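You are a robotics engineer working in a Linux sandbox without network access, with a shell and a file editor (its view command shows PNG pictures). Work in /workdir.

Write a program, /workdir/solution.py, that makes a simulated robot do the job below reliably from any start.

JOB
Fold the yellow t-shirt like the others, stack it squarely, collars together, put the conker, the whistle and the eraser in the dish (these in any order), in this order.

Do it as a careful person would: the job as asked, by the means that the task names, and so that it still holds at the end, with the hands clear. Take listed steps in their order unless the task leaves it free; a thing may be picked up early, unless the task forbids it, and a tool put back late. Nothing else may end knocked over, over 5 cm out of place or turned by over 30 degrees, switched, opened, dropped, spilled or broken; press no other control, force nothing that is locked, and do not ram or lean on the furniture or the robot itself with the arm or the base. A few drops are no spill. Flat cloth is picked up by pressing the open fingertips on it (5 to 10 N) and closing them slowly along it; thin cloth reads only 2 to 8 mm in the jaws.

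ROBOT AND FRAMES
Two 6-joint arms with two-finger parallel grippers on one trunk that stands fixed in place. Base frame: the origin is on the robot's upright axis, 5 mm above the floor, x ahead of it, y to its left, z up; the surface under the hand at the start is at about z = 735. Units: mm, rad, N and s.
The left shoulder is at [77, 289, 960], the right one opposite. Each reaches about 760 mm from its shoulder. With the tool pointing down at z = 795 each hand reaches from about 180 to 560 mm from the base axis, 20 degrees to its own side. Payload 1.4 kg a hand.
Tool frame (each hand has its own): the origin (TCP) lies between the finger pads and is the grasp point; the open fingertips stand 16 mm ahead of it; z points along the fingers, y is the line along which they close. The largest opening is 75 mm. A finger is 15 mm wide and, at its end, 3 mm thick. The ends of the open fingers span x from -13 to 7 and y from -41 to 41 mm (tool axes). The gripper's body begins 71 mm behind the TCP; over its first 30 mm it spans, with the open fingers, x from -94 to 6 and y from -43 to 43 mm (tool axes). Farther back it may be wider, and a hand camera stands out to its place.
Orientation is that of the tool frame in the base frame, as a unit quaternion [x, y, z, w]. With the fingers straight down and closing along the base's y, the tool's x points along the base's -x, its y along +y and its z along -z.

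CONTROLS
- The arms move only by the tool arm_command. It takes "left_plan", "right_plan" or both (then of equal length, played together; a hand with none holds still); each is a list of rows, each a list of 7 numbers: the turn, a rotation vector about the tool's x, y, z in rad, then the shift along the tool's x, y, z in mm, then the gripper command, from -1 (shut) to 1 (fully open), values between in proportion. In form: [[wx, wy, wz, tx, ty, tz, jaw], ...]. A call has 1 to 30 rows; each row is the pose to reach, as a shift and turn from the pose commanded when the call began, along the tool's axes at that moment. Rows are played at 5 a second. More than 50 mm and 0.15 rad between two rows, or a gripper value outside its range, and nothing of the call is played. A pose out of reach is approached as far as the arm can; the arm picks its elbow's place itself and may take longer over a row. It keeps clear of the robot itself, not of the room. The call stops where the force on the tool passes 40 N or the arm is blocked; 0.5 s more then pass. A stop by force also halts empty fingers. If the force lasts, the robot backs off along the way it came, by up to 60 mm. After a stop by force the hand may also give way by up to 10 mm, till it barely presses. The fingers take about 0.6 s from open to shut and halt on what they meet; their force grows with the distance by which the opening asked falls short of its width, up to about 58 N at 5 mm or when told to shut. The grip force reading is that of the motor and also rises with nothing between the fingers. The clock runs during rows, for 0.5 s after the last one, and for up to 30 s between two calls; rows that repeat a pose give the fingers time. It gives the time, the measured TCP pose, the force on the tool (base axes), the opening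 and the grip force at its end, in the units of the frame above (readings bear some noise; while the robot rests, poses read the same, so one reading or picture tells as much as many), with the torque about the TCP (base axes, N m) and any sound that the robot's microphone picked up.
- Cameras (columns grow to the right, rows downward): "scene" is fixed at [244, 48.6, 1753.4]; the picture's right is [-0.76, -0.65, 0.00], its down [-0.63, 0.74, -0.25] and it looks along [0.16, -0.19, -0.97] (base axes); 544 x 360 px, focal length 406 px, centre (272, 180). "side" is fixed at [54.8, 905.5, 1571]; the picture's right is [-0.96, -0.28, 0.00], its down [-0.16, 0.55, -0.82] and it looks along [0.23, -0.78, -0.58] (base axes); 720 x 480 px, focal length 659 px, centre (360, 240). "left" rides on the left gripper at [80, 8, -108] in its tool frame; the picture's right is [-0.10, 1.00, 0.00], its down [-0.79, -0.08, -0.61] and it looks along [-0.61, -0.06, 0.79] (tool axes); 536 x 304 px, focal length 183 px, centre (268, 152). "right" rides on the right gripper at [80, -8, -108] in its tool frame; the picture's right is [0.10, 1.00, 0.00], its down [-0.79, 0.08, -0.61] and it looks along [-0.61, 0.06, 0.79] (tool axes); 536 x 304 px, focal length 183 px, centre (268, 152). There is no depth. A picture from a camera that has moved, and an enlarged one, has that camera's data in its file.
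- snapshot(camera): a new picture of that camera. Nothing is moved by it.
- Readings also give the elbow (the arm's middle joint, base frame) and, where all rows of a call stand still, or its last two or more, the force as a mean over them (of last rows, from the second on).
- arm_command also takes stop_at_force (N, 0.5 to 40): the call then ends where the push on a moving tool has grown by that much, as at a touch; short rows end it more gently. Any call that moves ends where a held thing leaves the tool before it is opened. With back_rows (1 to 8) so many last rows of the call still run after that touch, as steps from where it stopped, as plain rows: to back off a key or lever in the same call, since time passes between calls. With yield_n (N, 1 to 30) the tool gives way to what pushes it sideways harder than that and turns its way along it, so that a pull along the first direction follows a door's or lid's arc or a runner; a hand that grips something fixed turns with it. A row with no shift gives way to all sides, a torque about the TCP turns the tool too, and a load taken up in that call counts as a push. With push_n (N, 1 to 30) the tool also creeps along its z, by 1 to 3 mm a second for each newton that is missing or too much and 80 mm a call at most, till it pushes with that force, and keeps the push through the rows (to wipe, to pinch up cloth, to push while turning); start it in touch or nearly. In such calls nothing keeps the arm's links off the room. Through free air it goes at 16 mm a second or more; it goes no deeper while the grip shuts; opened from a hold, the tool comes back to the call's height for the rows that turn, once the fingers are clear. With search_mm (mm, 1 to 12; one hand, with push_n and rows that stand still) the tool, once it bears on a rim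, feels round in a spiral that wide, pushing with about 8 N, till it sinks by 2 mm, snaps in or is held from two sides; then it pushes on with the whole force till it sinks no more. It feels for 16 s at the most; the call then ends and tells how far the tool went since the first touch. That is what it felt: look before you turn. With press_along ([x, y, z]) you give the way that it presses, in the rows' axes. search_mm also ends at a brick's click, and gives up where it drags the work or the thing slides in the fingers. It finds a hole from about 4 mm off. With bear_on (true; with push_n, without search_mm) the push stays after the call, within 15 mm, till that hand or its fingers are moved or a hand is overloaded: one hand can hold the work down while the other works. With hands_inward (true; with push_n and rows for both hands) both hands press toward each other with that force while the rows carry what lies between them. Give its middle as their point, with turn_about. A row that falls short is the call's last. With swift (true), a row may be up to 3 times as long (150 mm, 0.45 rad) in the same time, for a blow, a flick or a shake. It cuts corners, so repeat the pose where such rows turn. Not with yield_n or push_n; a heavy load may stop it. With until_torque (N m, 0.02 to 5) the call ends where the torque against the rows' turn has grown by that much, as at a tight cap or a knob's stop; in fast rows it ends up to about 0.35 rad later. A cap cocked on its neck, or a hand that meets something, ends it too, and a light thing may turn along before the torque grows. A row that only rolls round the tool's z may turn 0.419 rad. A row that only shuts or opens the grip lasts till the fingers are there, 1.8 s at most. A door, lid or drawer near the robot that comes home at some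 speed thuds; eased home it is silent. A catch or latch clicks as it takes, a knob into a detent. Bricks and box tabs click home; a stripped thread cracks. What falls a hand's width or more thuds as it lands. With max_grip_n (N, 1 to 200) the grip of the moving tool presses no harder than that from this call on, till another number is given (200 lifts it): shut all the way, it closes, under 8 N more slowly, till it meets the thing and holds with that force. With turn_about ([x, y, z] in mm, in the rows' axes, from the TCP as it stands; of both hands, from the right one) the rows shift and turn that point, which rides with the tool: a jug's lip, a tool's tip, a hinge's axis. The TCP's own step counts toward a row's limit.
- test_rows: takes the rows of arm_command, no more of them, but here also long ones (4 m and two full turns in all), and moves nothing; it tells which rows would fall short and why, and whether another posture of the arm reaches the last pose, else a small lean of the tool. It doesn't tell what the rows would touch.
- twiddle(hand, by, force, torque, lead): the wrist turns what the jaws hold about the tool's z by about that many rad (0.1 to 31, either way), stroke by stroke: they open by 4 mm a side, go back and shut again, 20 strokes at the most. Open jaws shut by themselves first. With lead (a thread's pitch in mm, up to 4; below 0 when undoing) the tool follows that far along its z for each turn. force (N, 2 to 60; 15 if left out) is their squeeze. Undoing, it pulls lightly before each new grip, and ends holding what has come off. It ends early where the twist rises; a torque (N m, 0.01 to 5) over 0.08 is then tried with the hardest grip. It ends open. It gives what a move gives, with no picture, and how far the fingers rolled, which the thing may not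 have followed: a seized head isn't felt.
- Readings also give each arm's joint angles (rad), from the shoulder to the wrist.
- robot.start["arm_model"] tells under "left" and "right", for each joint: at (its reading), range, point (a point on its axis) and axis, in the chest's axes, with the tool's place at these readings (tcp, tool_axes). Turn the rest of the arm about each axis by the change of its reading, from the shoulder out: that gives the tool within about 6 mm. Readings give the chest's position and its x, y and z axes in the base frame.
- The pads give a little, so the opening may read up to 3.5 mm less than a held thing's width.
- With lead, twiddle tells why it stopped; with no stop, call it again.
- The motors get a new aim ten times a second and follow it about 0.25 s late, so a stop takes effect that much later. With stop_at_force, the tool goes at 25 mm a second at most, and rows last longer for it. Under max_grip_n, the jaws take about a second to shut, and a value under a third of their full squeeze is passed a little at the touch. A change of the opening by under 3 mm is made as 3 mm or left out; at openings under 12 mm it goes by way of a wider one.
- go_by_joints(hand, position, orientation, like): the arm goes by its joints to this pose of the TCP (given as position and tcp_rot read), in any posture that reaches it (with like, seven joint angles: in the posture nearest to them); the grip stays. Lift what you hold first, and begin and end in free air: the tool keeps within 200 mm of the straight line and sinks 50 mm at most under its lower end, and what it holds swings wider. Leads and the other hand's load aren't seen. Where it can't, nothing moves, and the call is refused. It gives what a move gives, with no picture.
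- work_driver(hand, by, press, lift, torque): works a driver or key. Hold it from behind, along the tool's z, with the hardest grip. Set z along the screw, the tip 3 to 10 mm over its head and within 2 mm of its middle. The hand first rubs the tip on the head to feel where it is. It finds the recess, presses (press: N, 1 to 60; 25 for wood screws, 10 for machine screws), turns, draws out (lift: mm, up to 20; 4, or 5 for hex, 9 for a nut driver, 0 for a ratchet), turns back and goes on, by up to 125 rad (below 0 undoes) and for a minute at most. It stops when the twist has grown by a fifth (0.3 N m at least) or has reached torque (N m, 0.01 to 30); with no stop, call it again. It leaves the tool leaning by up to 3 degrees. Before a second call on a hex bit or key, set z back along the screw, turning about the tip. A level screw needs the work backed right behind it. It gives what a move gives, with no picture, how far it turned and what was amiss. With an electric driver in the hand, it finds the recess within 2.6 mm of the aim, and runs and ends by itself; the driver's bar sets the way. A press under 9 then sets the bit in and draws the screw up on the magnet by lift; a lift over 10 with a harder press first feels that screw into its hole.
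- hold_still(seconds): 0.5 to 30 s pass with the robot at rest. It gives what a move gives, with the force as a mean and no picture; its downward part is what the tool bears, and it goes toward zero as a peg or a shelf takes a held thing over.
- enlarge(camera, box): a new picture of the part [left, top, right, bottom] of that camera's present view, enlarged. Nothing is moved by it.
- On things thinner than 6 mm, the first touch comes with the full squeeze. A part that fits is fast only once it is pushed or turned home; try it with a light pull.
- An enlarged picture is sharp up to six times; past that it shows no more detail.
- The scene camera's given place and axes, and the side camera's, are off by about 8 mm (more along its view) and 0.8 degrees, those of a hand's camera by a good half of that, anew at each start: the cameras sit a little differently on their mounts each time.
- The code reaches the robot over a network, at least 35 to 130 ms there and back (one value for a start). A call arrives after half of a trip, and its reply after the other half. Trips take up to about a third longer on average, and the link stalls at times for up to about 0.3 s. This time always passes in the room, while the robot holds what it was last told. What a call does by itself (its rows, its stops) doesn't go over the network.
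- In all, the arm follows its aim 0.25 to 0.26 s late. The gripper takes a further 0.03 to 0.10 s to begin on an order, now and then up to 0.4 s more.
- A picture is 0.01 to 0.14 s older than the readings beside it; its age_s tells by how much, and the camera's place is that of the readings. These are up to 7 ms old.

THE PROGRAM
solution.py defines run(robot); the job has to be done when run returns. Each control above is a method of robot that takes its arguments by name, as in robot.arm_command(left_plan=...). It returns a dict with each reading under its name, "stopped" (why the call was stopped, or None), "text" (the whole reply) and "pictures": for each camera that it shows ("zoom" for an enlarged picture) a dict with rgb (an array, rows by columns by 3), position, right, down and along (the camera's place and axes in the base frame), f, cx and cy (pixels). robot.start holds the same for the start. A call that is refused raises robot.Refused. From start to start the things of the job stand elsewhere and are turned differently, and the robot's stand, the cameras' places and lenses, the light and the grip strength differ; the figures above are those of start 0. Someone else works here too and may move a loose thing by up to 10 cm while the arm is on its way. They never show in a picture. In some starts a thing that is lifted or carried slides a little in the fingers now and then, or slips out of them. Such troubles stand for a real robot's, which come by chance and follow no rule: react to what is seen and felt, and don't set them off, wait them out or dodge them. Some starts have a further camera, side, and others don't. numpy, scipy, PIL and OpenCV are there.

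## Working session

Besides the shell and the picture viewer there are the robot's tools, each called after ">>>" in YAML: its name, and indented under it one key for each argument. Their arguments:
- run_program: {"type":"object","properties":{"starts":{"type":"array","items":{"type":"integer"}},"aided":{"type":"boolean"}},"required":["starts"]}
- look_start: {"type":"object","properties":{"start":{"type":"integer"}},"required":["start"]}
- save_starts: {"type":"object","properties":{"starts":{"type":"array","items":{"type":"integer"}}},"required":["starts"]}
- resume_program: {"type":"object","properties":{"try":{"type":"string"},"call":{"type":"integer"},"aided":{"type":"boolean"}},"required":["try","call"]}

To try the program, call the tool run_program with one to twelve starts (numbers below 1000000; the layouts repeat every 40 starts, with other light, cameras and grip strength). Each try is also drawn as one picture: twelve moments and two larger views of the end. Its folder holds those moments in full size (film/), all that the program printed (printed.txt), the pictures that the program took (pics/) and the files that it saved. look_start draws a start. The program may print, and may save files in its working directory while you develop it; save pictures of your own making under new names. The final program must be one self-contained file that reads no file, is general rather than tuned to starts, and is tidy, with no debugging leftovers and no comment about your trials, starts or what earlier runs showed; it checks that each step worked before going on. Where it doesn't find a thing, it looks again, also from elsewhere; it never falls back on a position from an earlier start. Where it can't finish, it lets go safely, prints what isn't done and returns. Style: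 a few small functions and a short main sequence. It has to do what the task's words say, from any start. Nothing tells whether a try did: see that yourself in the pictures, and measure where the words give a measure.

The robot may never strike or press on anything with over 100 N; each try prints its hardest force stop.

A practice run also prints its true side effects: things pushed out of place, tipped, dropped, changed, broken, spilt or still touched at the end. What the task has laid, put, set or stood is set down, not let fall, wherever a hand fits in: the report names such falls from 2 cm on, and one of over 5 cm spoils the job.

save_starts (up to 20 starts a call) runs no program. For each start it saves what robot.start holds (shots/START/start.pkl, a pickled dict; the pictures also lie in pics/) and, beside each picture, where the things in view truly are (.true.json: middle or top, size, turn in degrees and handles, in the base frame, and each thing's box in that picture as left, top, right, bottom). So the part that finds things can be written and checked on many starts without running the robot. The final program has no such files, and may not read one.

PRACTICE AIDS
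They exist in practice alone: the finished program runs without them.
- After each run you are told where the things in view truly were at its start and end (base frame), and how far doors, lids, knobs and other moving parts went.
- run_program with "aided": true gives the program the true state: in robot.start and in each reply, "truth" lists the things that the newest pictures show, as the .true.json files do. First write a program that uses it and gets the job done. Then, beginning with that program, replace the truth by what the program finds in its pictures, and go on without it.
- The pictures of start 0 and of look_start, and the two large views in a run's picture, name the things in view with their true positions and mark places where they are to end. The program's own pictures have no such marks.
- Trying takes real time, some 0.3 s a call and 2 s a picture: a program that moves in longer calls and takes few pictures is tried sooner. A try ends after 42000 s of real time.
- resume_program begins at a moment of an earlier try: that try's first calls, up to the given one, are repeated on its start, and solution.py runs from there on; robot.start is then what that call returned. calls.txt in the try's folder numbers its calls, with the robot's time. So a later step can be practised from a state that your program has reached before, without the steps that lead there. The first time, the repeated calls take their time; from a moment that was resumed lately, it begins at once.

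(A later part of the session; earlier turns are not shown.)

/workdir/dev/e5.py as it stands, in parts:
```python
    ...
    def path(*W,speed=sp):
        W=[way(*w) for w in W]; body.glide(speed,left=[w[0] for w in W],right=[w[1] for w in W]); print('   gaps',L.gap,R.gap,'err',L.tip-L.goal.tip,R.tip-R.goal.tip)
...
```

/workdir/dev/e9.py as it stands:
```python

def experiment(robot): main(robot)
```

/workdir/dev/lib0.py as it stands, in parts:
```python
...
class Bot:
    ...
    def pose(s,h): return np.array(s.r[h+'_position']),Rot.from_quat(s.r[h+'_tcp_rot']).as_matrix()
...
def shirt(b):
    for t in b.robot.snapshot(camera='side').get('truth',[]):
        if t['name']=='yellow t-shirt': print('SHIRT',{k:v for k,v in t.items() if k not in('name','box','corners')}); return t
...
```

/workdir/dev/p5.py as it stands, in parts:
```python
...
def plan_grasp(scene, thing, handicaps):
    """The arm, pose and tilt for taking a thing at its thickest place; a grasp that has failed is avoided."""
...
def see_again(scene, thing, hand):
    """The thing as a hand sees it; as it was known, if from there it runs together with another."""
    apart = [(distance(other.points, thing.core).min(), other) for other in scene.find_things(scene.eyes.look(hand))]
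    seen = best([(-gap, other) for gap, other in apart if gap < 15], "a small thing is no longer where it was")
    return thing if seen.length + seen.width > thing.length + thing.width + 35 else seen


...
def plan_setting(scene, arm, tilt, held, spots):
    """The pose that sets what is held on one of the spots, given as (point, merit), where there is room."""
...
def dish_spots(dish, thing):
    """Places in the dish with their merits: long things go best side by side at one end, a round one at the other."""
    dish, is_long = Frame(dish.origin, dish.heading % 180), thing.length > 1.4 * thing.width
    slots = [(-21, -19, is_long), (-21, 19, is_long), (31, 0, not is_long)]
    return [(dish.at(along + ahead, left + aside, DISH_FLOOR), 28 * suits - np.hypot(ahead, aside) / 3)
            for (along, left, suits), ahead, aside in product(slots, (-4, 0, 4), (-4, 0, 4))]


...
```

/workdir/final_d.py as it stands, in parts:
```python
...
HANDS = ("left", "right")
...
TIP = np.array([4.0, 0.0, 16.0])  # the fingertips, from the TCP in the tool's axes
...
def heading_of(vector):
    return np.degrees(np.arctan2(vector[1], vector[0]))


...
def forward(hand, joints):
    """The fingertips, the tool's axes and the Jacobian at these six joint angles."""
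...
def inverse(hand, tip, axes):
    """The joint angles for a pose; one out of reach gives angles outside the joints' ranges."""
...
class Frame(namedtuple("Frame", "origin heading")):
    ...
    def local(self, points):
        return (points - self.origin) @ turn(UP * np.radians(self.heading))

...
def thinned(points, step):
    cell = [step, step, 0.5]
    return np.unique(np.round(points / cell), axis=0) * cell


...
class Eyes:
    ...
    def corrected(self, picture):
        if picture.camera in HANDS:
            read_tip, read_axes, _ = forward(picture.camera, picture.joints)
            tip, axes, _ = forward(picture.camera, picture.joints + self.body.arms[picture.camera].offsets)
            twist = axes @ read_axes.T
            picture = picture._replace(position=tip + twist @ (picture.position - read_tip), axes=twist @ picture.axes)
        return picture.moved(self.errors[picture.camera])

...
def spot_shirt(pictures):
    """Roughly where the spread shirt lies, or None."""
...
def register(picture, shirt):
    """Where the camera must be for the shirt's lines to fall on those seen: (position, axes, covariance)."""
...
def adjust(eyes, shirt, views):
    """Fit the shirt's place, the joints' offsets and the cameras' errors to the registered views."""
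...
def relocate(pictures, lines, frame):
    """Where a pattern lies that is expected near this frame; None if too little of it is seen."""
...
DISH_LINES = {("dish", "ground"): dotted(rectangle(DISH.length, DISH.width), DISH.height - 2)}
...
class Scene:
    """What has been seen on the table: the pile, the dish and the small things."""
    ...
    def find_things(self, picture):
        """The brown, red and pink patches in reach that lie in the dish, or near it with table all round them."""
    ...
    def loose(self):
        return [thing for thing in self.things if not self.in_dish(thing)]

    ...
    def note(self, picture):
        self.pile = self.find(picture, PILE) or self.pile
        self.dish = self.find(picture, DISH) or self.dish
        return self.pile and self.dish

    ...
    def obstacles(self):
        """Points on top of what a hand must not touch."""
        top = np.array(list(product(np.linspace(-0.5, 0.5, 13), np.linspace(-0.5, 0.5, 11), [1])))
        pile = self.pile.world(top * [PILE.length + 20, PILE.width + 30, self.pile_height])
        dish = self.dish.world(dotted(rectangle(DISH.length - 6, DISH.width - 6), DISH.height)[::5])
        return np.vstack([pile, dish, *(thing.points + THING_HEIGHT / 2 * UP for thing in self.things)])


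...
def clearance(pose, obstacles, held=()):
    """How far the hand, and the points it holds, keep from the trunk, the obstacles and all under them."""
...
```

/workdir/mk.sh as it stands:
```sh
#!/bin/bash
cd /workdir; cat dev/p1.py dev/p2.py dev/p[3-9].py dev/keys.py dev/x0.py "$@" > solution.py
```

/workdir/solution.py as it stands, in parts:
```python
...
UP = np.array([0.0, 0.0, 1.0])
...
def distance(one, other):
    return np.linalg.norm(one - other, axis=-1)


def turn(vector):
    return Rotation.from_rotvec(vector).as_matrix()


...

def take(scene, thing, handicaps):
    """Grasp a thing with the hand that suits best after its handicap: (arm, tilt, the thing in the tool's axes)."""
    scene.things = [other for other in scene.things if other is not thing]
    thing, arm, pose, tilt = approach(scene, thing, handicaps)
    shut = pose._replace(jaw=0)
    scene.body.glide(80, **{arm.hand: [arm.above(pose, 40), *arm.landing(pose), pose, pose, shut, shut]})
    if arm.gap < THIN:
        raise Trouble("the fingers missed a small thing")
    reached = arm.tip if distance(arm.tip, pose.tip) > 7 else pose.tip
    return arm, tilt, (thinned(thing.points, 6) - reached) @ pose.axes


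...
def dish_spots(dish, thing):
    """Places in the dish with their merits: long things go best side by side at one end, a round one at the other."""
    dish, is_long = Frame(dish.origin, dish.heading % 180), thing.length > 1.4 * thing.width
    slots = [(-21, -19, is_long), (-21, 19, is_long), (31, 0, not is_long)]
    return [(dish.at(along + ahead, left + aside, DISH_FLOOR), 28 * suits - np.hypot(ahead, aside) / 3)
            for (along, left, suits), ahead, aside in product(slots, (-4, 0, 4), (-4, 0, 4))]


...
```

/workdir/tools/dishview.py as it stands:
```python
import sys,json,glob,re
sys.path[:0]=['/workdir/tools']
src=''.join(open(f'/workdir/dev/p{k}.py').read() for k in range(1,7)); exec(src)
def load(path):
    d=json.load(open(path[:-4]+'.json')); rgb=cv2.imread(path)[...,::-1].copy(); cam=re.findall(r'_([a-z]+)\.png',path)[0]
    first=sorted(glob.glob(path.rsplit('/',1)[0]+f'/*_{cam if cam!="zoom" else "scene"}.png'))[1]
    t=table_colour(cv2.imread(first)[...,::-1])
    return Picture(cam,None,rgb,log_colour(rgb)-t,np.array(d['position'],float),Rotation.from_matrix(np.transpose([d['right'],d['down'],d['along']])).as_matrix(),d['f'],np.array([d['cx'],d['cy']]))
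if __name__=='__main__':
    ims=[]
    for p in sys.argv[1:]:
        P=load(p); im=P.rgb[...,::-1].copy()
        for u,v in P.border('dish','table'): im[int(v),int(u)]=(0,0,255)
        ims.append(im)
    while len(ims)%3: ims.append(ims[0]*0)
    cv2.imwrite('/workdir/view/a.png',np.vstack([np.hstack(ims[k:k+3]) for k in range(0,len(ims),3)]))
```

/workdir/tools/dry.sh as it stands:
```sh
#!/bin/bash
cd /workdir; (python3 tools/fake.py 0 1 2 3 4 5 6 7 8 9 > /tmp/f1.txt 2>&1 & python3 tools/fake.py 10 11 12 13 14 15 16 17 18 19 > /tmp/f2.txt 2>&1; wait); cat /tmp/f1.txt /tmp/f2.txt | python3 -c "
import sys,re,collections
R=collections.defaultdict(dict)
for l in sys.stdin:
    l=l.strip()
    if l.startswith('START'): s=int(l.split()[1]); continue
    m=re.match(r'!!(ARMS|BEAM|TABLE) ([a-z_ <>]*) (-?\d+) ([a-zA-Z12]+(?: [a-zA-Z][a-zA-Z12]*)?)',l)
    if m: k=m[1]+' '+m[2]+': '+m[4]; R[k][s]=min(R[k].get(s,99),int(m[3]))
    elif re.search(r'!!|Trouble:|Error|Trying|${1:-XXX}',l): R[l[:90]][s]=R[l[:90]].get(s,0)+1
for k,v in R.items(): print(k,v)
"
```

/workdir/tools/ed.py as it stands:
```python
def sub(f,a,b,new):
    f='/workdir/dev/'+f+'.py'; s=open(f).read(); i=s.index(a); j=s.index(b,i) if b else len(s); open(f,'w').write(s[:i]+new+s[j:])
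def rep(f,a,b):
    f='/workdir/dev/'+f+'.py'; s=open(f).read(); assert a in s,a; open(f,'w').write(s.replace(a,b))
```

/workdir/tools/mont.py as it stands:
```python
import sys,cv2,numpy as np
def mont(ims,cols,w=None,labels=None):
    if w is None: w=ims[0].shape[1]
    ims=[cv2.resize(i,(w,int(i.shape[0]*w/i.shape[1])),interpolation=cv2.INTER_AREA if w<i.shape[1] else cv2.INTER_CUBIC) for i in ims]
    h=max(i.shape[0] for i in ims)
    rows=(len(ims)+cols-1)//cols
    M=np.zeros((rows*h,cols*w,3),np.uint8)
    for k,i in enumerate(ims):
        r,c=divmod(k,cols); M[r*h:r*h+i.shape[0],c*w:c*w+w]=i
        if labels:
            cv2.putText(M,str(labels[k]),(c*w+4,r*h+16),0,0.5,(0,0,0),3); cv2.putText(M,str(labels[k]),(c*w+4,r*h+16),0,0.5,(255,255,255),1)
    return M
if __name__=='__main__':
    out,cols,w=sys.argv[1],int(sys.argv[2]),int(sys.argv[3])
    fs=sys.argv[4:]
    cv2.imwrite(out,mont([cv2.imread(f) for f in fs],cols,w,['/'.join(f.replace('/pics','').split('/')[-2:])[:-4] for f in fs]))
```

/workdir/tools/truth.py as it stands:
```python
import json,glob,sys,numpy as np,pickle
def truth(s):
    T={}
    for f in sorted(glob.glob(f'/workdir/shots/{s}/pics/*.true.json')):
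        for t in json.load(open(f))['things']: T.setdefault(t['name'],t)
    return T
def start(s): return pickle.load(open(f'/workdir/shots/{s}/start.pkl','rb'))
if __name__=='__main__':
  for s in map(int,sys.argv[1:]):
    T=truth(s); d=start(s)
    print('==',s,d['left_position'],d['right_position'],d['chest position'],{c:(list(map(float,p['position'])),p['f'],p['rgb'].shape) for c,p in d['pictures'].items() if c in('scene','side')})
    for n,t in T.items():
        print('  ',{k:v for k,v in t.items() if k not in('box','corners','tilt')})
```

>>> run_program:
  starts: [712,713,714,715,716,717,718,719,720,721,722,723]

```text
start 712: the program ran to its end; ended at 343 s after 167 calls; force stops 0; side effects: none; picture: runs/050_start712/film.png
truly, at the start (base frame, mm): yellow t-shirt middle [554.0, 372.0, 737.0], its own corners (two of the hem, then the upper outer ends) [[327.0, 546.0, 737.0], [317.0, 213.0, 737.0], [661.0, 117.0, 738.0], [676.0, 621.0, 738.0]], the middle of its top edge [757.0, 366.0, 737.0], 100% lying open; conker middle [357.0, 167.0, 747.0], turned 69.0 degrees; finds dish top [381.0, -140.0, 739.0], turned -90.0 degrees; whistle middle [337.0, 9.0, 744.0], turned -99.0 degrees; eraser middle [425.0, 138.0, 743.0], turned 29.0 degrees; dish middle [381.0, -140.0, 749.0], turned -90.0 degrees; folded green t-shirt middle [583.0, -74.0, 787.0], turned -90.0 degrees; folded white t-shirt middle [587.0, -82.0, 766.0], turned -89.0 degrees; folded blue t-shirt middle [592.0, -78.0, 745.0], turned -92.0 degrees
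truly, at the end (base frame, mm): yellow t-shirt middle [571.0, -79.0, 810.0], its own corners (two of the hem, then the upper outer ends) [[665.0, -41.0, 799.0], [684.0, -104.0, 799.0], [618.0, -39.0, 798.0], [594.0, -116.0, 807.0]], the middle of its top edge [675.0, -75.0, 808.0], 27% lying open; conker middle [385.0, -111.0, 751.0], turned 83.0 degrees; finds dish top [383.0, -139.0, 739.0], turned -91.0 degrees; whistle middle [399.0, -163.0, 748.0], turned -60.0 degrees; eraser middle [369.0, -155.0, 747.0], turned -93.0 degrees

start 713: the program ran to its end; ended at 272 s after 131 calls; force stops 0; side effects: none; picture: runs/050_start713/film.png
truly, at the start (base frame, mm): yellow t-shirt middle [526.0, 193.0, 739.0], its own corners (two of the hem, then the upper outer ends) [[298.0, 365.0, 738.0], [291.0, 32.0, 739.0], [635.0, -61.0, 740.0], [646.0, 443.0, 740.0]], the middle of its top edge [729.0, 189.0, 738.0], 100% lying open; conker middle [326.0, -144.0, 749.0], turned -161.0 degrees; finds dish top [365.0, -331.0, 741.0], turned -85.0 degrees; whistle middle [391.0, -184.0, 746.0], turned 37.0 degrees; eraser middle [353.0, -78.0, 745.0], turned 106.0 degrees; dish middle [365.0, -331.0, 751.0], turned -85.0 degrees; folded green t-shirt middle [560.0, -199.0, 789.0], turned -82.0 degrees; folded white t-shirt middle [566.0, -200.0, 767.0], turned -81.0 degrees; folded blue t-shirt middle [571.0, -196.0, 747.0], turned -83.0 degrees
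truly, at the end (base frame, mm): yellow t-shirt middle [548.0, -202.0, 813.0], its own corners (two of the hem, then the upper outer ends) [[640.0, -156.0, 800.0], [659.0, -208.0, 800.0], [569.0, -136.0, 800.0], [581.0, -231.0, 811.0]], the middle of its top edge [649.0, -195.0, 808.0], 25% lying open; conker middle [358.0, -295.0, 753.0], turned 116.0 degrees; finds dish top [365.0, -332.0, 741.0], turned -85.0 degrees; whistle middle [340.0, -372.0, 750.0], turned -81.0 degrees; eraser middle [380.0, -347.0, 749.0], turned -83.0 degrees; dish middle [365.0, -332.0, 751.0], turned -85.0 degrees

start 714: the program ran to its end; ended at 288 s after 136 calls; force stops 0; side effects: none; picture: runs/050_start714/film.png
truly, at the start (base frame, mm): yellow t-shirt middle [442.0, 230.0, 749.0], its own corners (two of the hem, then the upper outer ends) [[213.0, 399.0, 748.0], [208.0, 66.0, 749.0], [553.0, -24.0, 749.0], [560.0, 480.0, 749.0]], the middle of its top edge [645.0, 227.0, 748.0], 100% lying open; conker middle [339.0, 4.0, 758.0], turned -143.0 degrees; finds dish top [290.0, -273.0, 750.0], turned -98.0 degrees; whistle middle [252.0, -143.0, 755.0], turned -37.0 degrees; eraser middle [251.0, 18.0, 754.0], turned -5.0 degrees; dish middle [290.0, -273.0, 760.0], turned -98.0 degrees; folded green t-shirt middle [503.0, -164.0, 798.0], turned -91.0 degrees; folded white t-shirt middle [507.0, -174.0, 777.0], turned -90.0 degrees; folded blue t-shirt middle [512.0, -170.0, 756.0], turned -92.0 degrees
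truly, at the end (base frame, mm): yellow t-shirt middle [492.0, -160.0, 823.0], its own corners (two of the hem, then the upper outer ends) [[587.0, -118.0, 810.0], [568.0, -143.0, 810.0], [533.0, -109.0, 810.0], [521.0, -192.0, 822.0]], the middle of its top edge [600.0, -154.0, 826.0], 26% lying open; conker middle [295.0, -236.0, 762.0], turned 23.0 degrees; finds dish top [290.0, -273.0, 750.0], turned -98.0 degrees; whistle middle [272.0, -292.0, 759.0], turned 83.0 degrees; eraser middle [309.0, -297.0, 758.0], turned -127.0 degrees; dish middle [290.0, -273.0, 760.0], turned -98.0 degrees

start 715: the program ran to its end; ended at 298 s after 136 calls; force stops 0; side effects: none; picture: runs/050_start715/film.png
truly, at the start (base frame, mm): yellow t-shirt middle [590.0, 277.0, 747.0], its own corners (two of the hem, then the upper outer ends) [[360.0, 447.0, 746.0], [356.0, 114.0, 747.0], [701.0, 23.0, 747.0], [708.0, 527.0, 747.0]], the middle of its top edge [792.0, 274.0, 746.0], 100% lying open; conker middle [417.0, -52.0, 757.0], turned 79.0 degrees; finds dish top [473.0, -232.0, 749.0], turned -86.0 degrees; whistle middle [386.0, -171.0, 754.0], turned 101.0 degrees; eraser middle [470.0, -40.0, 753.0], turned 81.0 degrees; dish middle [473.0, -232.0, 759.0], turned -86.0 degrees
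truly, at the end (base frame, mm): yellow t-shirt middle [669.0, -129.0, 821.0], its own corners (two of the hem, then the upper outer ends) [[752.0, -88.0, 809.0], [745.0, -106.0, 808.0], [692.0, -60.0, 808.0], [698.0, -168.0, 825.0]], the middle of its top edge [777.0, -102.0, 825.0], 25% lying open; conker middle [464.0, -205.0, 761.0], turned -9.0 degrees; finds dish top [469.0, -234.0, 749.0], turned -83.0 degrees; whistle middle [485.0, -249.0, 758.0], turned -72.0 degrees; eraser middle [451.0, -262.0, 757.0], turned 98.0 degrees

start 716: the program ran to its end; ended at 344 s after 157 calls; force stops 0; side effects: none; picture: runs/050_start716/film.png
truly, at the start (base frame, mm): yellow t-shirt middle [580.0, 294.0, 744.0], its own corners (two of the hem, then the upper outer ends) [[342.0, 452.0, 743.0], [355.0, 119.0, 744.0], [704.0, 46.0, 745.0], [685.0, 550.0, 745.0]], the middle of its top edge [783.0, 302.0, 743.0], 100% lying open; conker middle [423.0, -122.0, 754.0], turned -96.0 degrees; finds dish top [448.0, -223.0, 746.0], turned -86.0 degrees; whistle middle [401.0, -63.0, 751.0], turned -59.0 degrees; eraser middle [443.0, 70.0, 750.0], turned -20.0 degrees; dish middle [448.0, -223.0, 756.0], turned -86.0 degrees
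truly, at the end (base frame, mm): yellow t-shirt middle [649.0, -158.0, 816.0], its own corners (two of the hem, then the upper outer ends) [[749.0, -109.0, 806.0], [754.0, -176.0, 805.0], [677.0, -104.0, 805.0], [678.0, -194.0, 813.0]], the middle of its top edge [755.0, -154.0, 814.0], 26% lying open; conker middle [444.0, -191.0, 758.0], turned -97.0 degrees; finds dish top [448.0, -223.0, 746.0], turned -86.0 degrees; whistle middle [426.0, -244.0, 755.0], turned -58.0 degrees; eraser middle [465.0, -236.0, 754.0], turned -71.0 degrees

start 717: the program ran to its end; ended at 388 s after 182 calls; force stops 0; side effects: none; picture: runs/050_start717/film.png
truly, at the start (base frame, mm): yellow t-shirt middle [556.0, 405.0, 745.0], its own corners (two of the hem, then the upper outer ends) [[328.0, 576.0, 744.0], [321.0, 243.0, 745.0], [665.0, 150.0, 745.0], [677.0, 654.0, 745.0]], the middle of its top edge [759.0, 400.0, 744.0], 100% lying open; conker middle [339.0, 84.0, 754.0], turned -7.0 degrees; finds dish top [391.0, -111.0, 746.0], turned -92.0 degrees; whistle middle [523.0, 143.0, 751.0], turned -180.0 degrees; eraser middle [416.0, 163.0, 750.0], turned 47.0 degrees; dish middle [391.0, -111.0, 756.0], turned -92.0 degrees; folded green t-shirt middle [593.0, -18.0, 794.0], turned -79.0 degrees; folded white t-shirt middle [600.0, -18.0, 773.0], turned -77.0 degrees; folded blue t-shirt middle [604.0, -11.0, 752.0], turned -80.0 degrees
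truly, at the end (base frame, mm): yellow t-shirt middle [588.0, -18.0, 816.0], its own corners (two of the hem, then the upper outer ends) [[684.0, 54.0, 807.0], [686.0, -9.0, 806.0], [606.0, 40.0, 806.0], [618.0, -55.0, 814.0]], the middle of its top edge [684.0, 2.0, 812.0], 26% lying open; conker middle [411.0, -85.0, 758.0], turned 176.0 degrees; finds dish top [409.0, -105.0, 746.0], turned -89.0 degrees; whistle middle [381.0, -141.0, 755.0], turned 111.0 degrees; eraser middle [443.0, -108.0, 768.0], turned 51.0 degrees

start 718: the program ran to its end; ended at 274 s after 140 calls; force stops 0; side effects: none; picture: runs/050_start718/film.png
truly, at the start (base frame, mm): yellow t-shirt middle [560.0, 283.0, 743.0], its own corners (two of the hem, then the upper outer ends) [[356.0, 483.0, 742.0], [305.0, 153.0, 743.0], [634.0, 16.0, 743.0], [711.0, 515.0, 743.0]], the middle of its top edge [760.0, 252.0, 742.0], 100% lying open; conker middle [304.0, -42.0, 752.0], turned -108.0 degrees; finds dish top [343.0, -206.0, 744.0], turned -77.0 degrees; whistle middle [399.0, 0.0, 749.0], turned -65.0 degrees; eraser middle [332.0, 10.0, 748.0], turned 16.0 degrees; dish middle [343.0, -206.0, 754.0], turned -77.0 degrees; folded green t-shirt middle [561.0, -181.0, 792.0], turned -92.0 degrees; folded white t-shirt middle [567.0, -185.0, 771.0], turned -91.0 degrees; folded blue t-shirt middle [573.0, -182.0, 750.0], turned -94.0 degrees
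truly, at the end (base frame, mm): yellow t-shirt middle [560.0, -186.0, 816.0], its own corners (two of the hem, then the upper outer ends) [[662.0, -135.0, 804.0], [656.0, -198.0, 804.0], [602.0, -135.0, 804.0], [580.0, -223.0, 812.0]], the middle of its top edge [664.0, -186.0, 809.0], 26% lying open; conker middle [329.0, -173.0, 756.0], turned 83.0 degrees; finds dish top [343.0, -206.0, 744.0], turned -77.0 degrees; whistle middle [354.0, -223.0, 753.0], turned -49.0 degrees; eraser middle [323.0, -230.0, 752.0], turned -63.0 degrees

start 719: the program ran to its end; ended at 281 s after 136 calls; force stops 0; side effects: none; picture: runs/050_start719/film.png
truly, at the start (base frame, mm): yellow t-shirt middle [561.0, 270.0, 735.0], its own corners (two of the hem, then the upper outer ends) [[342.0, 453.0, 735.0], [317.0, 121.0, 735.0], [656.0, 9.0, 736.0], [694.0, 513.0, 736.0]], the middle of its top edge [763.0, 254.0, 734.0], 100% lying open; conker middle [326.0, -80.0, 745.0], turned 75.0 degrees; finds dish top [377.0, -222.0, 737.0], turned -95.0 degrees; whistle middle [416.0, -32.0, 742.0], turned -2.0 degrees; eraser middle [337.0, 0.0, 741.0], turned 0.0 degrees; dish middle [377.0, -222.0, 747.0], turned -95.0 degrees; folded green t-shirt middle [595.0, -148.0, 785.0], turned -86.0 degrees; folded white t-shirt middle [601.0, -151.0, 764.0], turned -85.0 degrees; folded blue t-shirt middle [607.0, -147.0, 743.0], turned -88.0 degrees
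truly, at the end (base frame, mm): yellow t-shirt middle [589.0, -152.0, 808.0], its own corners (two of the hem, then the upper outer ends) [[685.0, -81.0, 800.0], [686.0, -151.0, 797.0], [620.0, -95.0, 796.0], [621.0, -172.0, 805.0]], the middle of its top edge [689.0, -138.0, 797.0], 26% lying open; conker middle [376.0, -191.0, 749.0], turned -159.0 degrees; finds dish top [377.0, -222.0, 737.0], turned -95.0 degrees; whistle middle [352.0, -241.0, 746.0], turned -87.0 degrees; eraser middle [389.0, -244.0, 745.0], turned 86.0 degrees

start 720: the program ran to its end; ended at 288 s after 136 calls; force stops 0; side effects: none; picture: runs/050_start720/film.png
truly, at the start (base frame, mm): yellow t-shirt middle [524.0, 205.0, 734.0], its own corners (two of the hem, then the upper outer ends) [[325.0, 410.0, 733.0], [266.0, 82.0, 734.0], [592.0, -64.0, 735.0], [681.0, 433.0, 735.0]], the middle of its top edge [723.0, 169.0, 733.0], 100% lying open; conker middle [267.0, -93.0, 744.0], turned 78.0 degrees; finds dish top [281.0, -281.0, 736.0], turned -96.0 degrees; whistle middle [352.0, -82.0, 741.0], turned 168.0 degrees; eraser middle [427.0, -71.0, 740.0], turned -39.0 degrees; folded green t-shirt middle [486.0, -241.0, 784.0], turned -100.0 degrees; folded white t-shirt middle [488.0, -251.0, 762.0], turned -99.0 degrees; dish middle [281.0, -281.0, 746.0], turned -96.0 degrees; folded blue t-shirt middle [494.0, -248.0, 742.0], turned -102.0 degrees; folding card middle [775.0, -184.0, 864.0], turned -99.0 degrees
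truly, at the end (base frame, mm): yellow t-shirt middle [485.0, -251.0, 805.0], its own corners (two of the hem, then the upper outer ends) [[575.0, -239.0, 796.0], [577.0, -332.0, 786.0], [554.0, -257.0, 795.0], [483.0, -289.0, 804.0]], the middle of its top edge [590.0, -248.0, 797.0], 29% lying open; conker middle [284.0, -251.0, 748.0], turned 135.0 degrees; finds dish top [280.0, -281.0, 736.0], turned -97.0 degrees; whistle middle [296.0, -300.0, 745.0], turned 102.0 degrees; eraser middle [254.0, -303.0, 744.0], turned 99.0 degrees

start 721: the program ran to its end; ended at 288 s after 137 calls; force stops 0; side effects: none; picture: runs/050_start721/film.png
truly, at the start (base frame, mm): yellow t-shirt middle [618.0, 228.0, 742.0], its own corners (two of the hem, then the upper outer ends) [[405.0, 417.0, 741.0], [371.0, 86.0, 742.0], [707.0, -35.0, 742.0], [758.0, 468.0, 742.0]], the middle of its top edge [820.0, 207.0, 741.0], 100% lying open; conker middle [363.0, -63.0, 751.0], turned 159.0 degrees; finds dish top [397.0, -254.0, 743.0], turned -97.0 degrees; whistle middle [442.0, -121.0, 748.0], turned -68.0 degrees; eraser middle [435.0, -34.0, 747.0], turned -79.0 degrees; dish middle [397.0, -254.0, 753.0], turned -97.0 degrees; folded green t-shirt middle [633.0, -180.0, 791.0], turned -91.0 degrees; folded white t-shirt middle [639.0, -186.0, 770.0], turned -90.0 degrees; folded blue t-shirt middle [642.0, -182.0, 749.0], turned -93.0 degrees
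truly, at the end (base frame, mm): yellow t-shirt middle [628.0, -176.0, 814.0], its own corners (two of the hem, then the upper outer ends) [[738.0, -138.0, 803.0], [751.0, -214.0, 799.0], [665.0, -125.0, 803.0], [647.0, -217.0, 811.0]], the middle of its top edge [729.0, -173.0, 814.0], 27% lying open; conker middle [402.0, -220.0, 755.0], turned -134.0 degrees; finds dish top [396.0, -252.0, 743.0], turned -96.0 degrees; whistle middle [409.0, -272.0, 752.0], turned 100.0 degrees; eraser middle [372.0, -267.0, 751.0], turned 84.0 degrees

start 722: the program ran to its end; ended at 291 s after 136 calls; force stops 0; side effects: none; picture: runs/050_start722/film.png
truly, at the start (base frame, mm): yellow t-shirt middle [587.0, 276.0, 743.0], its own corners (two of the hem, then the upper outer ends) [[360.0, 449.0, 743.0], [350.0, 116.0, 743.0], [693.0, 21.0, 743.0], [709.0, 524.0, 744.0]], the middle of its top edge [790.0, 270.0, 743.0], 100% lying open; conker middle [434.0, -116.0, 753.0], turned -83.0 degrees; finds dish top [423.0, -271.0, 745.0], turned -88.0 degrees; whistle middle [368.0, -9.0, 750.0], turned -33.0 degrees; eraser middle [437.0, -16.0, 749.0], turned 12.0 degrees; dish middle [423.0, -271.0, 755.0], turned -88.0 degrees
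truly, at the end (base frame, mm): yellow t-shirt middle [633.0, -206.0, 815.0], its own corners (two of the hem, then the upper outer ends) [[747.0, -139.0, 805.0], [745.0, -233.0, 805.0], [649.0, -148.0, 804.0], [665.0, -238.0, 814.0]], the middle of its top edge [733.0, -220.0, 822.0], 27% lying open; conker middle [422.0, -239.0, 757.0], turned 116.0 degrees; finds dish top [423.0, -271.0, 745.0], turned -88.0 degrees; whistle middle [439.0, -289.0, 754.0], turned -71.0 degrees; eraser middle [409.0, -302.0, 753.0], turned -87.0 degrees

start 723: the program ran to its end; ended at 301 s after 148 calls; force stops 0; side effects: none; picture: runs/050_start723/film.png
truly, at the start (base frame, mm): yellow t-shirt middle [546.0, 248.0, 732.0], its own corners (two of the hem, then the upper outer ends) [[324.0, 427.0, 732.0], [305.0, 95.0, 733.0], [647.0, -10.0, 733.0], [675.0, 494.0, 733.0]], the middle of its top edge [749.0, 237.0, 732.0], 100% lying open; conker middle [379.0, -108.0, 742.0], turned 124.0 degrees; finds dish top [390.0, -218.0, 734.0], turned -94.0 degrees; whistle middle [331.0, -36.0, 739.0], turned -136.0 degrees; eraser middle [412.0, -39.0, 738.0], turned 18.0 degrees; dish middle [390.0, -218.0, 744.0], turned -94.0 degrees; folded green t-shirt middle [595.0, -153.0, 782.0], turned -86.0 degrees; folded white t-shirt middle [601.0, -156.0, 761.0], turned -85.0 degrees; folded blue t-shirt middle [606.0, -152.0, 740.0], turned -87.0 degrees
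truly, at the end (base frame, mm): yellow t-shirt middle [591.0, -155.0, 805.0], its own corners (two of the hem, then the upper outer ends) [[687.0, -115.0, 794.0], [716.0, -185.0, 792.0], [620.0, -92.0, 794.0], [621.0, -181.0, 802.0]], the middle of its top edge [692.0, -152.0, 798.0], 27% lying open; conker middle [389.0, -184.0, 746.0], turned 121.0 degrees; finds dish top [389.0, -218.0, 734.0], turned -94.0 degrees; whistle middle [410.0, -239.0, 743.0], turned 105.0 degrees; eraser middle [369.0, -247.0, 742.0], turned -109.0 degrees
Trying again, as the fingers missed a small thing
```

```bash
cd /workdir && python3 tools/fin.py 050; python3 tools/prot.py 050; grep -c go_by runs/050*/calls.txt | grep -v :0
```

```text
712 edges off [ -1. -19.] [-5.  7.] size [215. 202.] green [219. 176.]
713 edges off [-2. -5.] [-3.  5.] size [221. 191.] green [222. 181.]
714 edges off [-4.  4.] [ 6. 21.] size [234. 199.] green [224. 183.]
715 edges off [-5.  7.] [ 3. -1.] size [233. 178.] green [225. 186.]
716 edges off [ 1. -6.] [0. 8.] size [222. 196.] green [223. 182.]
717 edges off [ 3. -3.] [1. 4.] size [219. 188.] green [221. 181.]
718 edges off [11. -5.] [11.  2.] size [221. 187.] green [221. 181.]
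719 edges off [ 7. -3.] [ 3. 12.] size [215. 195.] green [219. 180.]
720 edges off [ -1. -23.] [9. 6.] size [228. 205.] green [218. 176.]
721 edges off [3. 2.] [ 8. 14.] size [224. 190.] green [218. 178.]
722 edges off [-1. -4.] [-6.  6.] size [221. 195.] green [226. 185.]
723 edges off [ 5. -3.] [ 5. 10.] size [219. 191.] green [219. 178.]
050_start712 2.0 [ 2  6  1 14]
050_start714 8.0 [12 10  0  6]
12 yellow pct 10/50/90 [[0.0, 5.0, 0.0, 1.0], [2.0, 10.0, 1.0, 6.0], [7.0, 11.0, 6.0, 9.0]] green [2.  7.5 2.  2. ]
```

View /workdir/view/a.png

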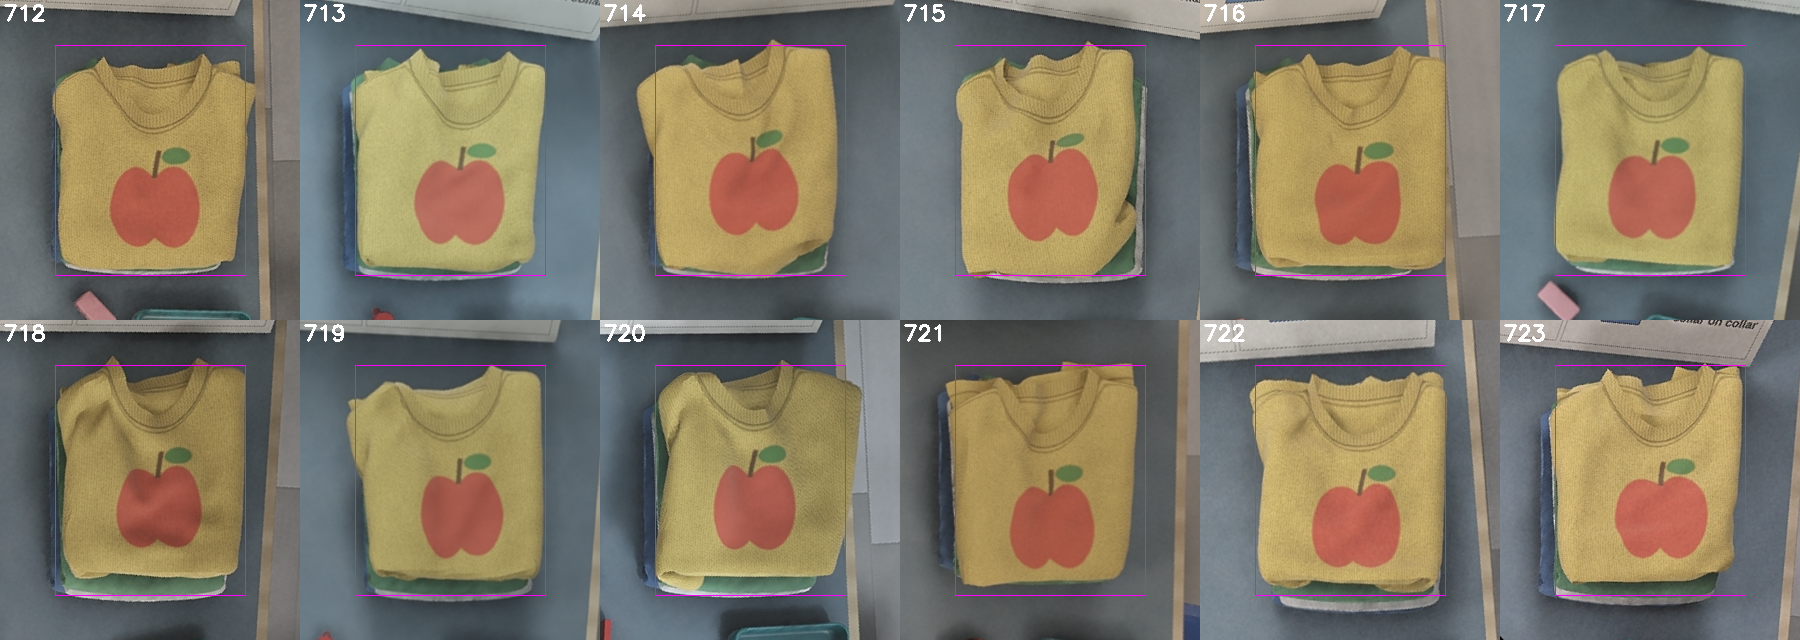

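```bash
cd /workdir && ls runs/050_start717/pics/*.png | xargs -n1 basename | tail -26 | tr '\n' ' '; python3 tools/mont.py view/b.png 4 450 $(ls runs/050_start717/pics/*.png | grep -v scene | tail -12)
```

```text
131_scene.png 132_scene.png 133_zoom.png 136_left.png 137_right.png 161_scene.png 162_zoom.png 163_scene.png 164_scene.png 165_zoom.png 169_right.png 173_right.png 178_scene.png 179_scene.png 180_zoom.png 184_right.png 188_right.png 192_right.png 198_scene.png 199_scene.png 200_zoom.png 204_right.png 207_right.png 213_scene.png 214_scene.png 215_zoom.png 
```

View /workdir/view/b.png

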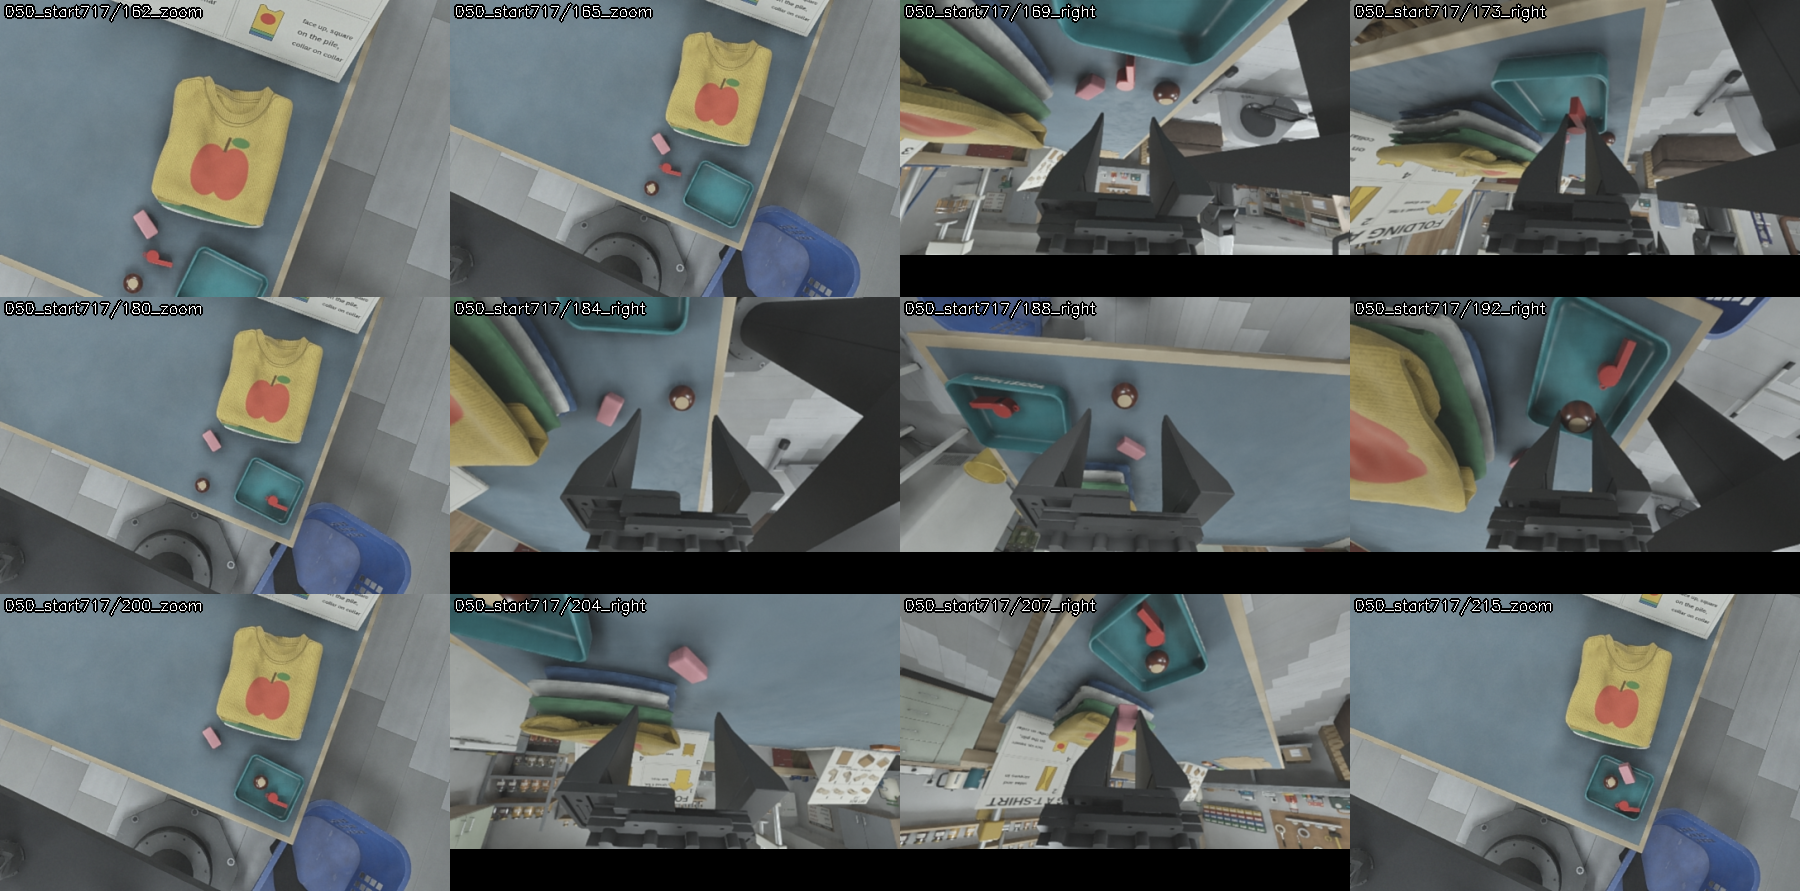

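```bash
cd /workdir && cat runs/050_start717/pics/207_right.json; cat > tools/recal.py <<'E'
"""redo a run's calibration offline; gives eyes.corrected pictures"""
import sys,glob; sys.path.insert(0,'/workdir/tools'); _a=sys.argv; sys.argv=['x']
from dishview import *
sys.argv=_a
from truth import start
class R: start=start(0)
def joints_of(P):
    h=P.camera; S=R.start; c=S['pictures'][h]; R0=Rotation.from_quat(S[h+'_tcp_rot']).as_matrix()
    A=R0.T@Rotation.from_matrix(np.transpose([c['right'],c['down'],c['along']])).as_matrix(); p=R0.T@(np.array(c['position'])-S[h+'_position'])
    T=P.axes@A.T; return inverse(h,P.position-T@p+T@TIP,T)
def ld(f):
    P=load(f); return P._replace(joints=joints_of(P)) if P.camera in HANDS else P._replace(camera='scene')
def recal(r):
    fs=[f for f in sorted(glob.glob(r+'/pics/*.png')) if '000_' not in f]; s=Scene(R); W=ld(fs[0]); shirt=spot_shirt([W]); views=[(W,*register(W,shirt))]
    for k,f in enumerate(fs[1:13]):
        P=ld(f); views.append((P,*register(P,shirt)))
        if k%3==2: shirt=adjust(s.eyes,shirt,views)
    s.height=shirt.origin[2]; return s,lambda n:s.eyes.corrected(ld(glob.glob(r+'/pics/%03d_*.png'%n)[0]))
E
python3 - <<'E'
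import sys; sys.path.insert(0,'/workdir/tools')
from recal import *
np.set_printoptions(precision=1,suppress=True)
s,L=recal('runs/050_start717'); print(s.height,np.degrees(s.body.right.offsets))
Z=L(200); s.note(Z); print(s.dish); s.things=s.find_things(Z)
show=lambda T:print([(t.core[:2],t.frame.origin[:2],round(t.frame.heading),round(t.length),round(t.width)) for t in T])
show(s.things)
for n in(204,207):
    P=L(n); tip,ax,_=forward('right',P.joints+s.body.right.offsets); print(n,tip,heading_of(-ax[:,0]),ax[:,2]*10); show(s.find_things(P))
print(relocate([P],DISH_LINES,s.dish))
th=s.loose()[0]; s.things=[t for t in s.things if t is not th]; s.eyes.look=lambda h:L(204); arm=s.body.right; arm.joints=L(204).joints
t2=see_again(s,th,'right'); _,pose,tilt=plan_grasp(s,t2,{'right':0}); print(pose.tip,heading_of(-pose.axes[:,0]),tilt); arm.gap=19
held=(thinned(t2.points,6)-pose.tip)@pose.axes; q=plan_setting(s,arm,tilt,held,dish_spots(s.dish,th)); print(q.tip,heading_of(-q.axes[:,0]),q.axes[:,2])
Z=L(215); s.note(Z); print(s.dish); show(s.find_things(Z))
E
```

```text
{"position": [304.2, -222.0, 919.5], "right": [-0.7282, 0.6831, -0.0569], "down": [0.1434, 0.233, 0.9619], "along": [0.6702, 0.6923, -0.2676], "f": 183.0, "cx": 268.0, "cy": 152.0, "age_s": 0.049}742.0898133694641 [-0.6  6.4 -9.   9.8  1.2 -2.5]
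Frame(origin=array([ 388.5, -105.5,  742.1]), heading=88.4039535522461)
[(array([433.4,  49. ]), array([433.6,  49.5]), 59, 48, 27), (array([ 370.9, -125.8]), array([ 368.6, -132.2]), 70, 52, 23), (array([390.6, -86.5]), array([390.6, -86.6]), -65, 29, 28)]
204 [431.3  49.3 801.2] 12.850925780862445 [ 5.9  1.4 -8. ]
[(array([427. ,  55.8]), array([431.2,  59.3]), 57, 58, 33)]
207 [ 406.5 -131.1  859.5] 42.969960015135115 [ 3.6  3.4 -8.7]
[(array([ 384.5, -118. ]), array([ 384. , -120.6]), 71, 59, 25), (array([405.3, -71.4]), array([406.1, -71.6]), 51, 34, 33)]
Frame(origin=array([400.9, -92.7, 742.1]), heading=np.float64(84.91587989181534))Traceback (most recent call last):
  File "<stdin>", line 12, in <module>
  File "<string>", line 806, in plan_grasp
  File "<string>", line 739, in obstacles
AttributeError: 'NoneType' object has no attribute 'world'
```

```bash
cd /workdir; md5sum solution.py final_d.py; python3 - <<'E'
import sys; sys.path.insert(0,'/workdir/tools')
from recal import *
np.set_printoptions(precision=1,suppress=True)
s,L=recal('runs/050_start717'); s.note(L(4))
Z=L(200); s.note(Z); s.things=s.find_things(Z)
show=lambda T:print([(t.core[:2],t.frame.origin[:2],round(t.frame.heading),round(t.length),round(t.width)) for t in T])
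s.pile_height+=44
th=s.loose()[0]; s.things=[t for t in s.things if t is not th]; s.eyes.look=lambda h:L(204); arm=s.body.right; arm.joints=L(204).joints
t2=see_again(s,th,'right'); _,pose,tilt=plan_grasp(s,t2,{'right':0}); print('grasp',pose.tip,heading_of(-pose.axes[:,0]),tilt); arm.gap=19
held=(thinned(t2.points,6)-pose.tip)@pose.axes; print('held',held.min(0),held.max(0)); q=plan_setting(s,arm,tilt,held,dish_spots(s.dish,th)); print('set',q.tip,heading_of(-q.axes[:,0]),q.axes[:,2]*10,clearance(q,s.obstacles(),held),clearance(q,s.obstacles()))
Z=L(215); s.note(Z); print(s.dish); show(s.find_things(Z))
for t in s.find_things(Z): l=s.dish.local(t.points); print(l.min(0),l.max(0))
E
tail -22 runs/050_start717/calls.txt | tr '\n' ';'
```

```text
773975c7569cb7302d6f64ea7d757c90  solution.py
773975c7569cb7302d6f64ea7d757c90  final_d.py
grasp [424.8  56.4 746.1] 12.484077453613292 30
held [-33.9 -22.8 -18.7] [18.5 24.1 11.6]
set [ 407.9 -130.9  750.2] 43.40395355224609 [ 3.6  3.4 -8.7] 3.600995002847519 3.8597072528082617
Frame(origin=array([ 405.8, -100.1,  742.1]), heading=-89.02653640508652)
[(array([ 441.3, -103.7]), array([ 440.6, -103.8]), 43, 47, 28), (array([ 373.2, -130. ]), array([ 373.6, -135.1]), 89, 53, 24), (array([408.5, -80.7]), array([407.8, -80.9]), -66, 29, 28)]
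[-15.5  13.9  10.9] [28.3 58.3 10.9]
[  7.2 -46.4  10.9] [ 59.5 -18.2  10.9]
[-36.1  -9.6  10.9] [-4.  18.5 10.9]
161 345.8 s snapshot;162 349.2 s arm_command;163 350.6 s arm_command;164 355.6 s arm_command;165 358.8 s arm_command;166 358.8 s snapshot;167 358.9 s snapshot;168 359.0 s enlarge;169 362.7 s arm_command;170 365.5 s arm_command;171 366.9 s arm_command;172 367.0 s snapshot;173 370.3 s arm_command;174 375.8 s arm_command;175 375.9 s snapshot;176 380.3 s arm_command;177 381.7 s arm_command;178 384.7 s arm_command;179 387.9 s arm_command;180 388.0 s snapshot;181 388.1 s snapshot;182 388.1 s enlarge;
```

```bash
cd /workdir && cat > tools/rim.py <<'E'
"""how far things in the dish reach over its outline in the last close-up"""
import sys; PATS=sys.argv[1:]; sys.path.insert(0,'/workdir/tools')
from recal import *
out=[]
for r in [d for p in PATS for d in sorted(glob.glob(f'runs/{p}_start*'))]:
    s=Scene(R); s.height=741; Z=ld(sorted(glob.glob(r+'/pics/*_zoom.png'))[-1]); s.note(Z)
    if not s.dish: print(r,'dish not found'); continue
    for t in s.find_things(Z):
        l=np.abs(s.dish.local(t.points)[:,:2])-[62.5,52.5]
        if np.abs(s.dish.local(t.core)[:2]).max()<62: out.append((round(l.max(),1),r[5:]))
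out.sort(); print(len(out),out[-12:])
E
python3 tools/rim.py 028 030 034 047 050
```

```text
147 [(np.float64(-5.2), '047_start709'), (np.float64(-4.7), '028_start602'), (np.float64(-4.5), '028_start600'), (np.float64(-4.0), '034_start38'), (np.float64(-3.3), '050_start723'), (np.float64(-2.8), '047_start700'), (np.float64(-1.1), '034_start37'), (np.float64(-0.9), '034_start33'), (np.float64(0.1), '050_start717'), (np.float64(0.3), '030_start22'), (np.float64(7.6), '050_start713'), (np.float64(7.7), '050_start717')]
```

```bash
cd /workdir && python3 - <<'E'
import sys; sys.path.insert(0,'tools')
from ed import *
rep('p5','''def take(scene, thing, handicaps):''','''def as_held(thing, tip, axes):
    """A grasped thing's points in the tool's axes; the jaws square it, unless they take it nearly end to end."""
    skew = (thing.frame.heading - heading_of(axes[:, 1])) % 180 - 90
    return (thinned(thing.points, 6) - tip) @ turn(UP * np.radians(skew if abs(skew) < 60 else 0)) @ axes


def take(scene, thing, handicaps):''')
rep('p5','''    reached = arm.tip if distance(arm.tip, pose.tip) > 7 else pose.tip
    return arm, tilt, (thinned(thing.points, 6) - reached) @ pose.axes
''','''    return arm, tilt, as_held(thing, arm.tip if distance(arm.tip, pose.tip) > 7 else pose.tip, pose.axes)
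''')
rep('p5','[(-21, -19, is_long), (-21, 19, is_long),','[(-18, -19, is_long), (-18, 19, is_long),')
E
python3 - <<'E'
import sys; sys.path.insert(0,'/workdir/tools')
from recal import *
np.set_printoptions(precision=1,suppress=True)
s,L=recal('runs/050_start717'); s.note(L(4)); Z=L(200); s.note(Z); s.things=s.find_things(Z); s.pile_height+=44
th=s.loose()[0]; s.things=[t for t in s.things if t is not th]; s.eyes.look=lambda h:L(204); arm=s.body.right; arm.joints=L(204).joints
t2=see_again(s,th,'right'); _,pose,tilt=plan_grasp(s,t2,{'right':0}); arm.gap=19
held=as_held(t2,pose.tip,pose.axes); print('held',held.min(0),held.max(0)); q=plan_setting(s,arm,tilt,held,dish_spots(s.dish,th)); print('set',s.dish.local(q.tip),heading_of(-q.axes[:,0]),clearance(q,s.obstacles(),held))
E
./mk.sh dev/e9.py; tools/dry.sh "Not done"; cat dev/p[1-6].py > solution.py; cp solution.py final_e.py; awk 'length>120' solution.py; md5sum solution.py
```

```text
held [-35.3 -22.5 -18.2] [17.7 15.7 12.4]
set [-24.2 -19.6   8.1] 88.40395355224611 2.7862350556619493
8dc673956d444bfb04566aa6165af4a4  solution.py
```

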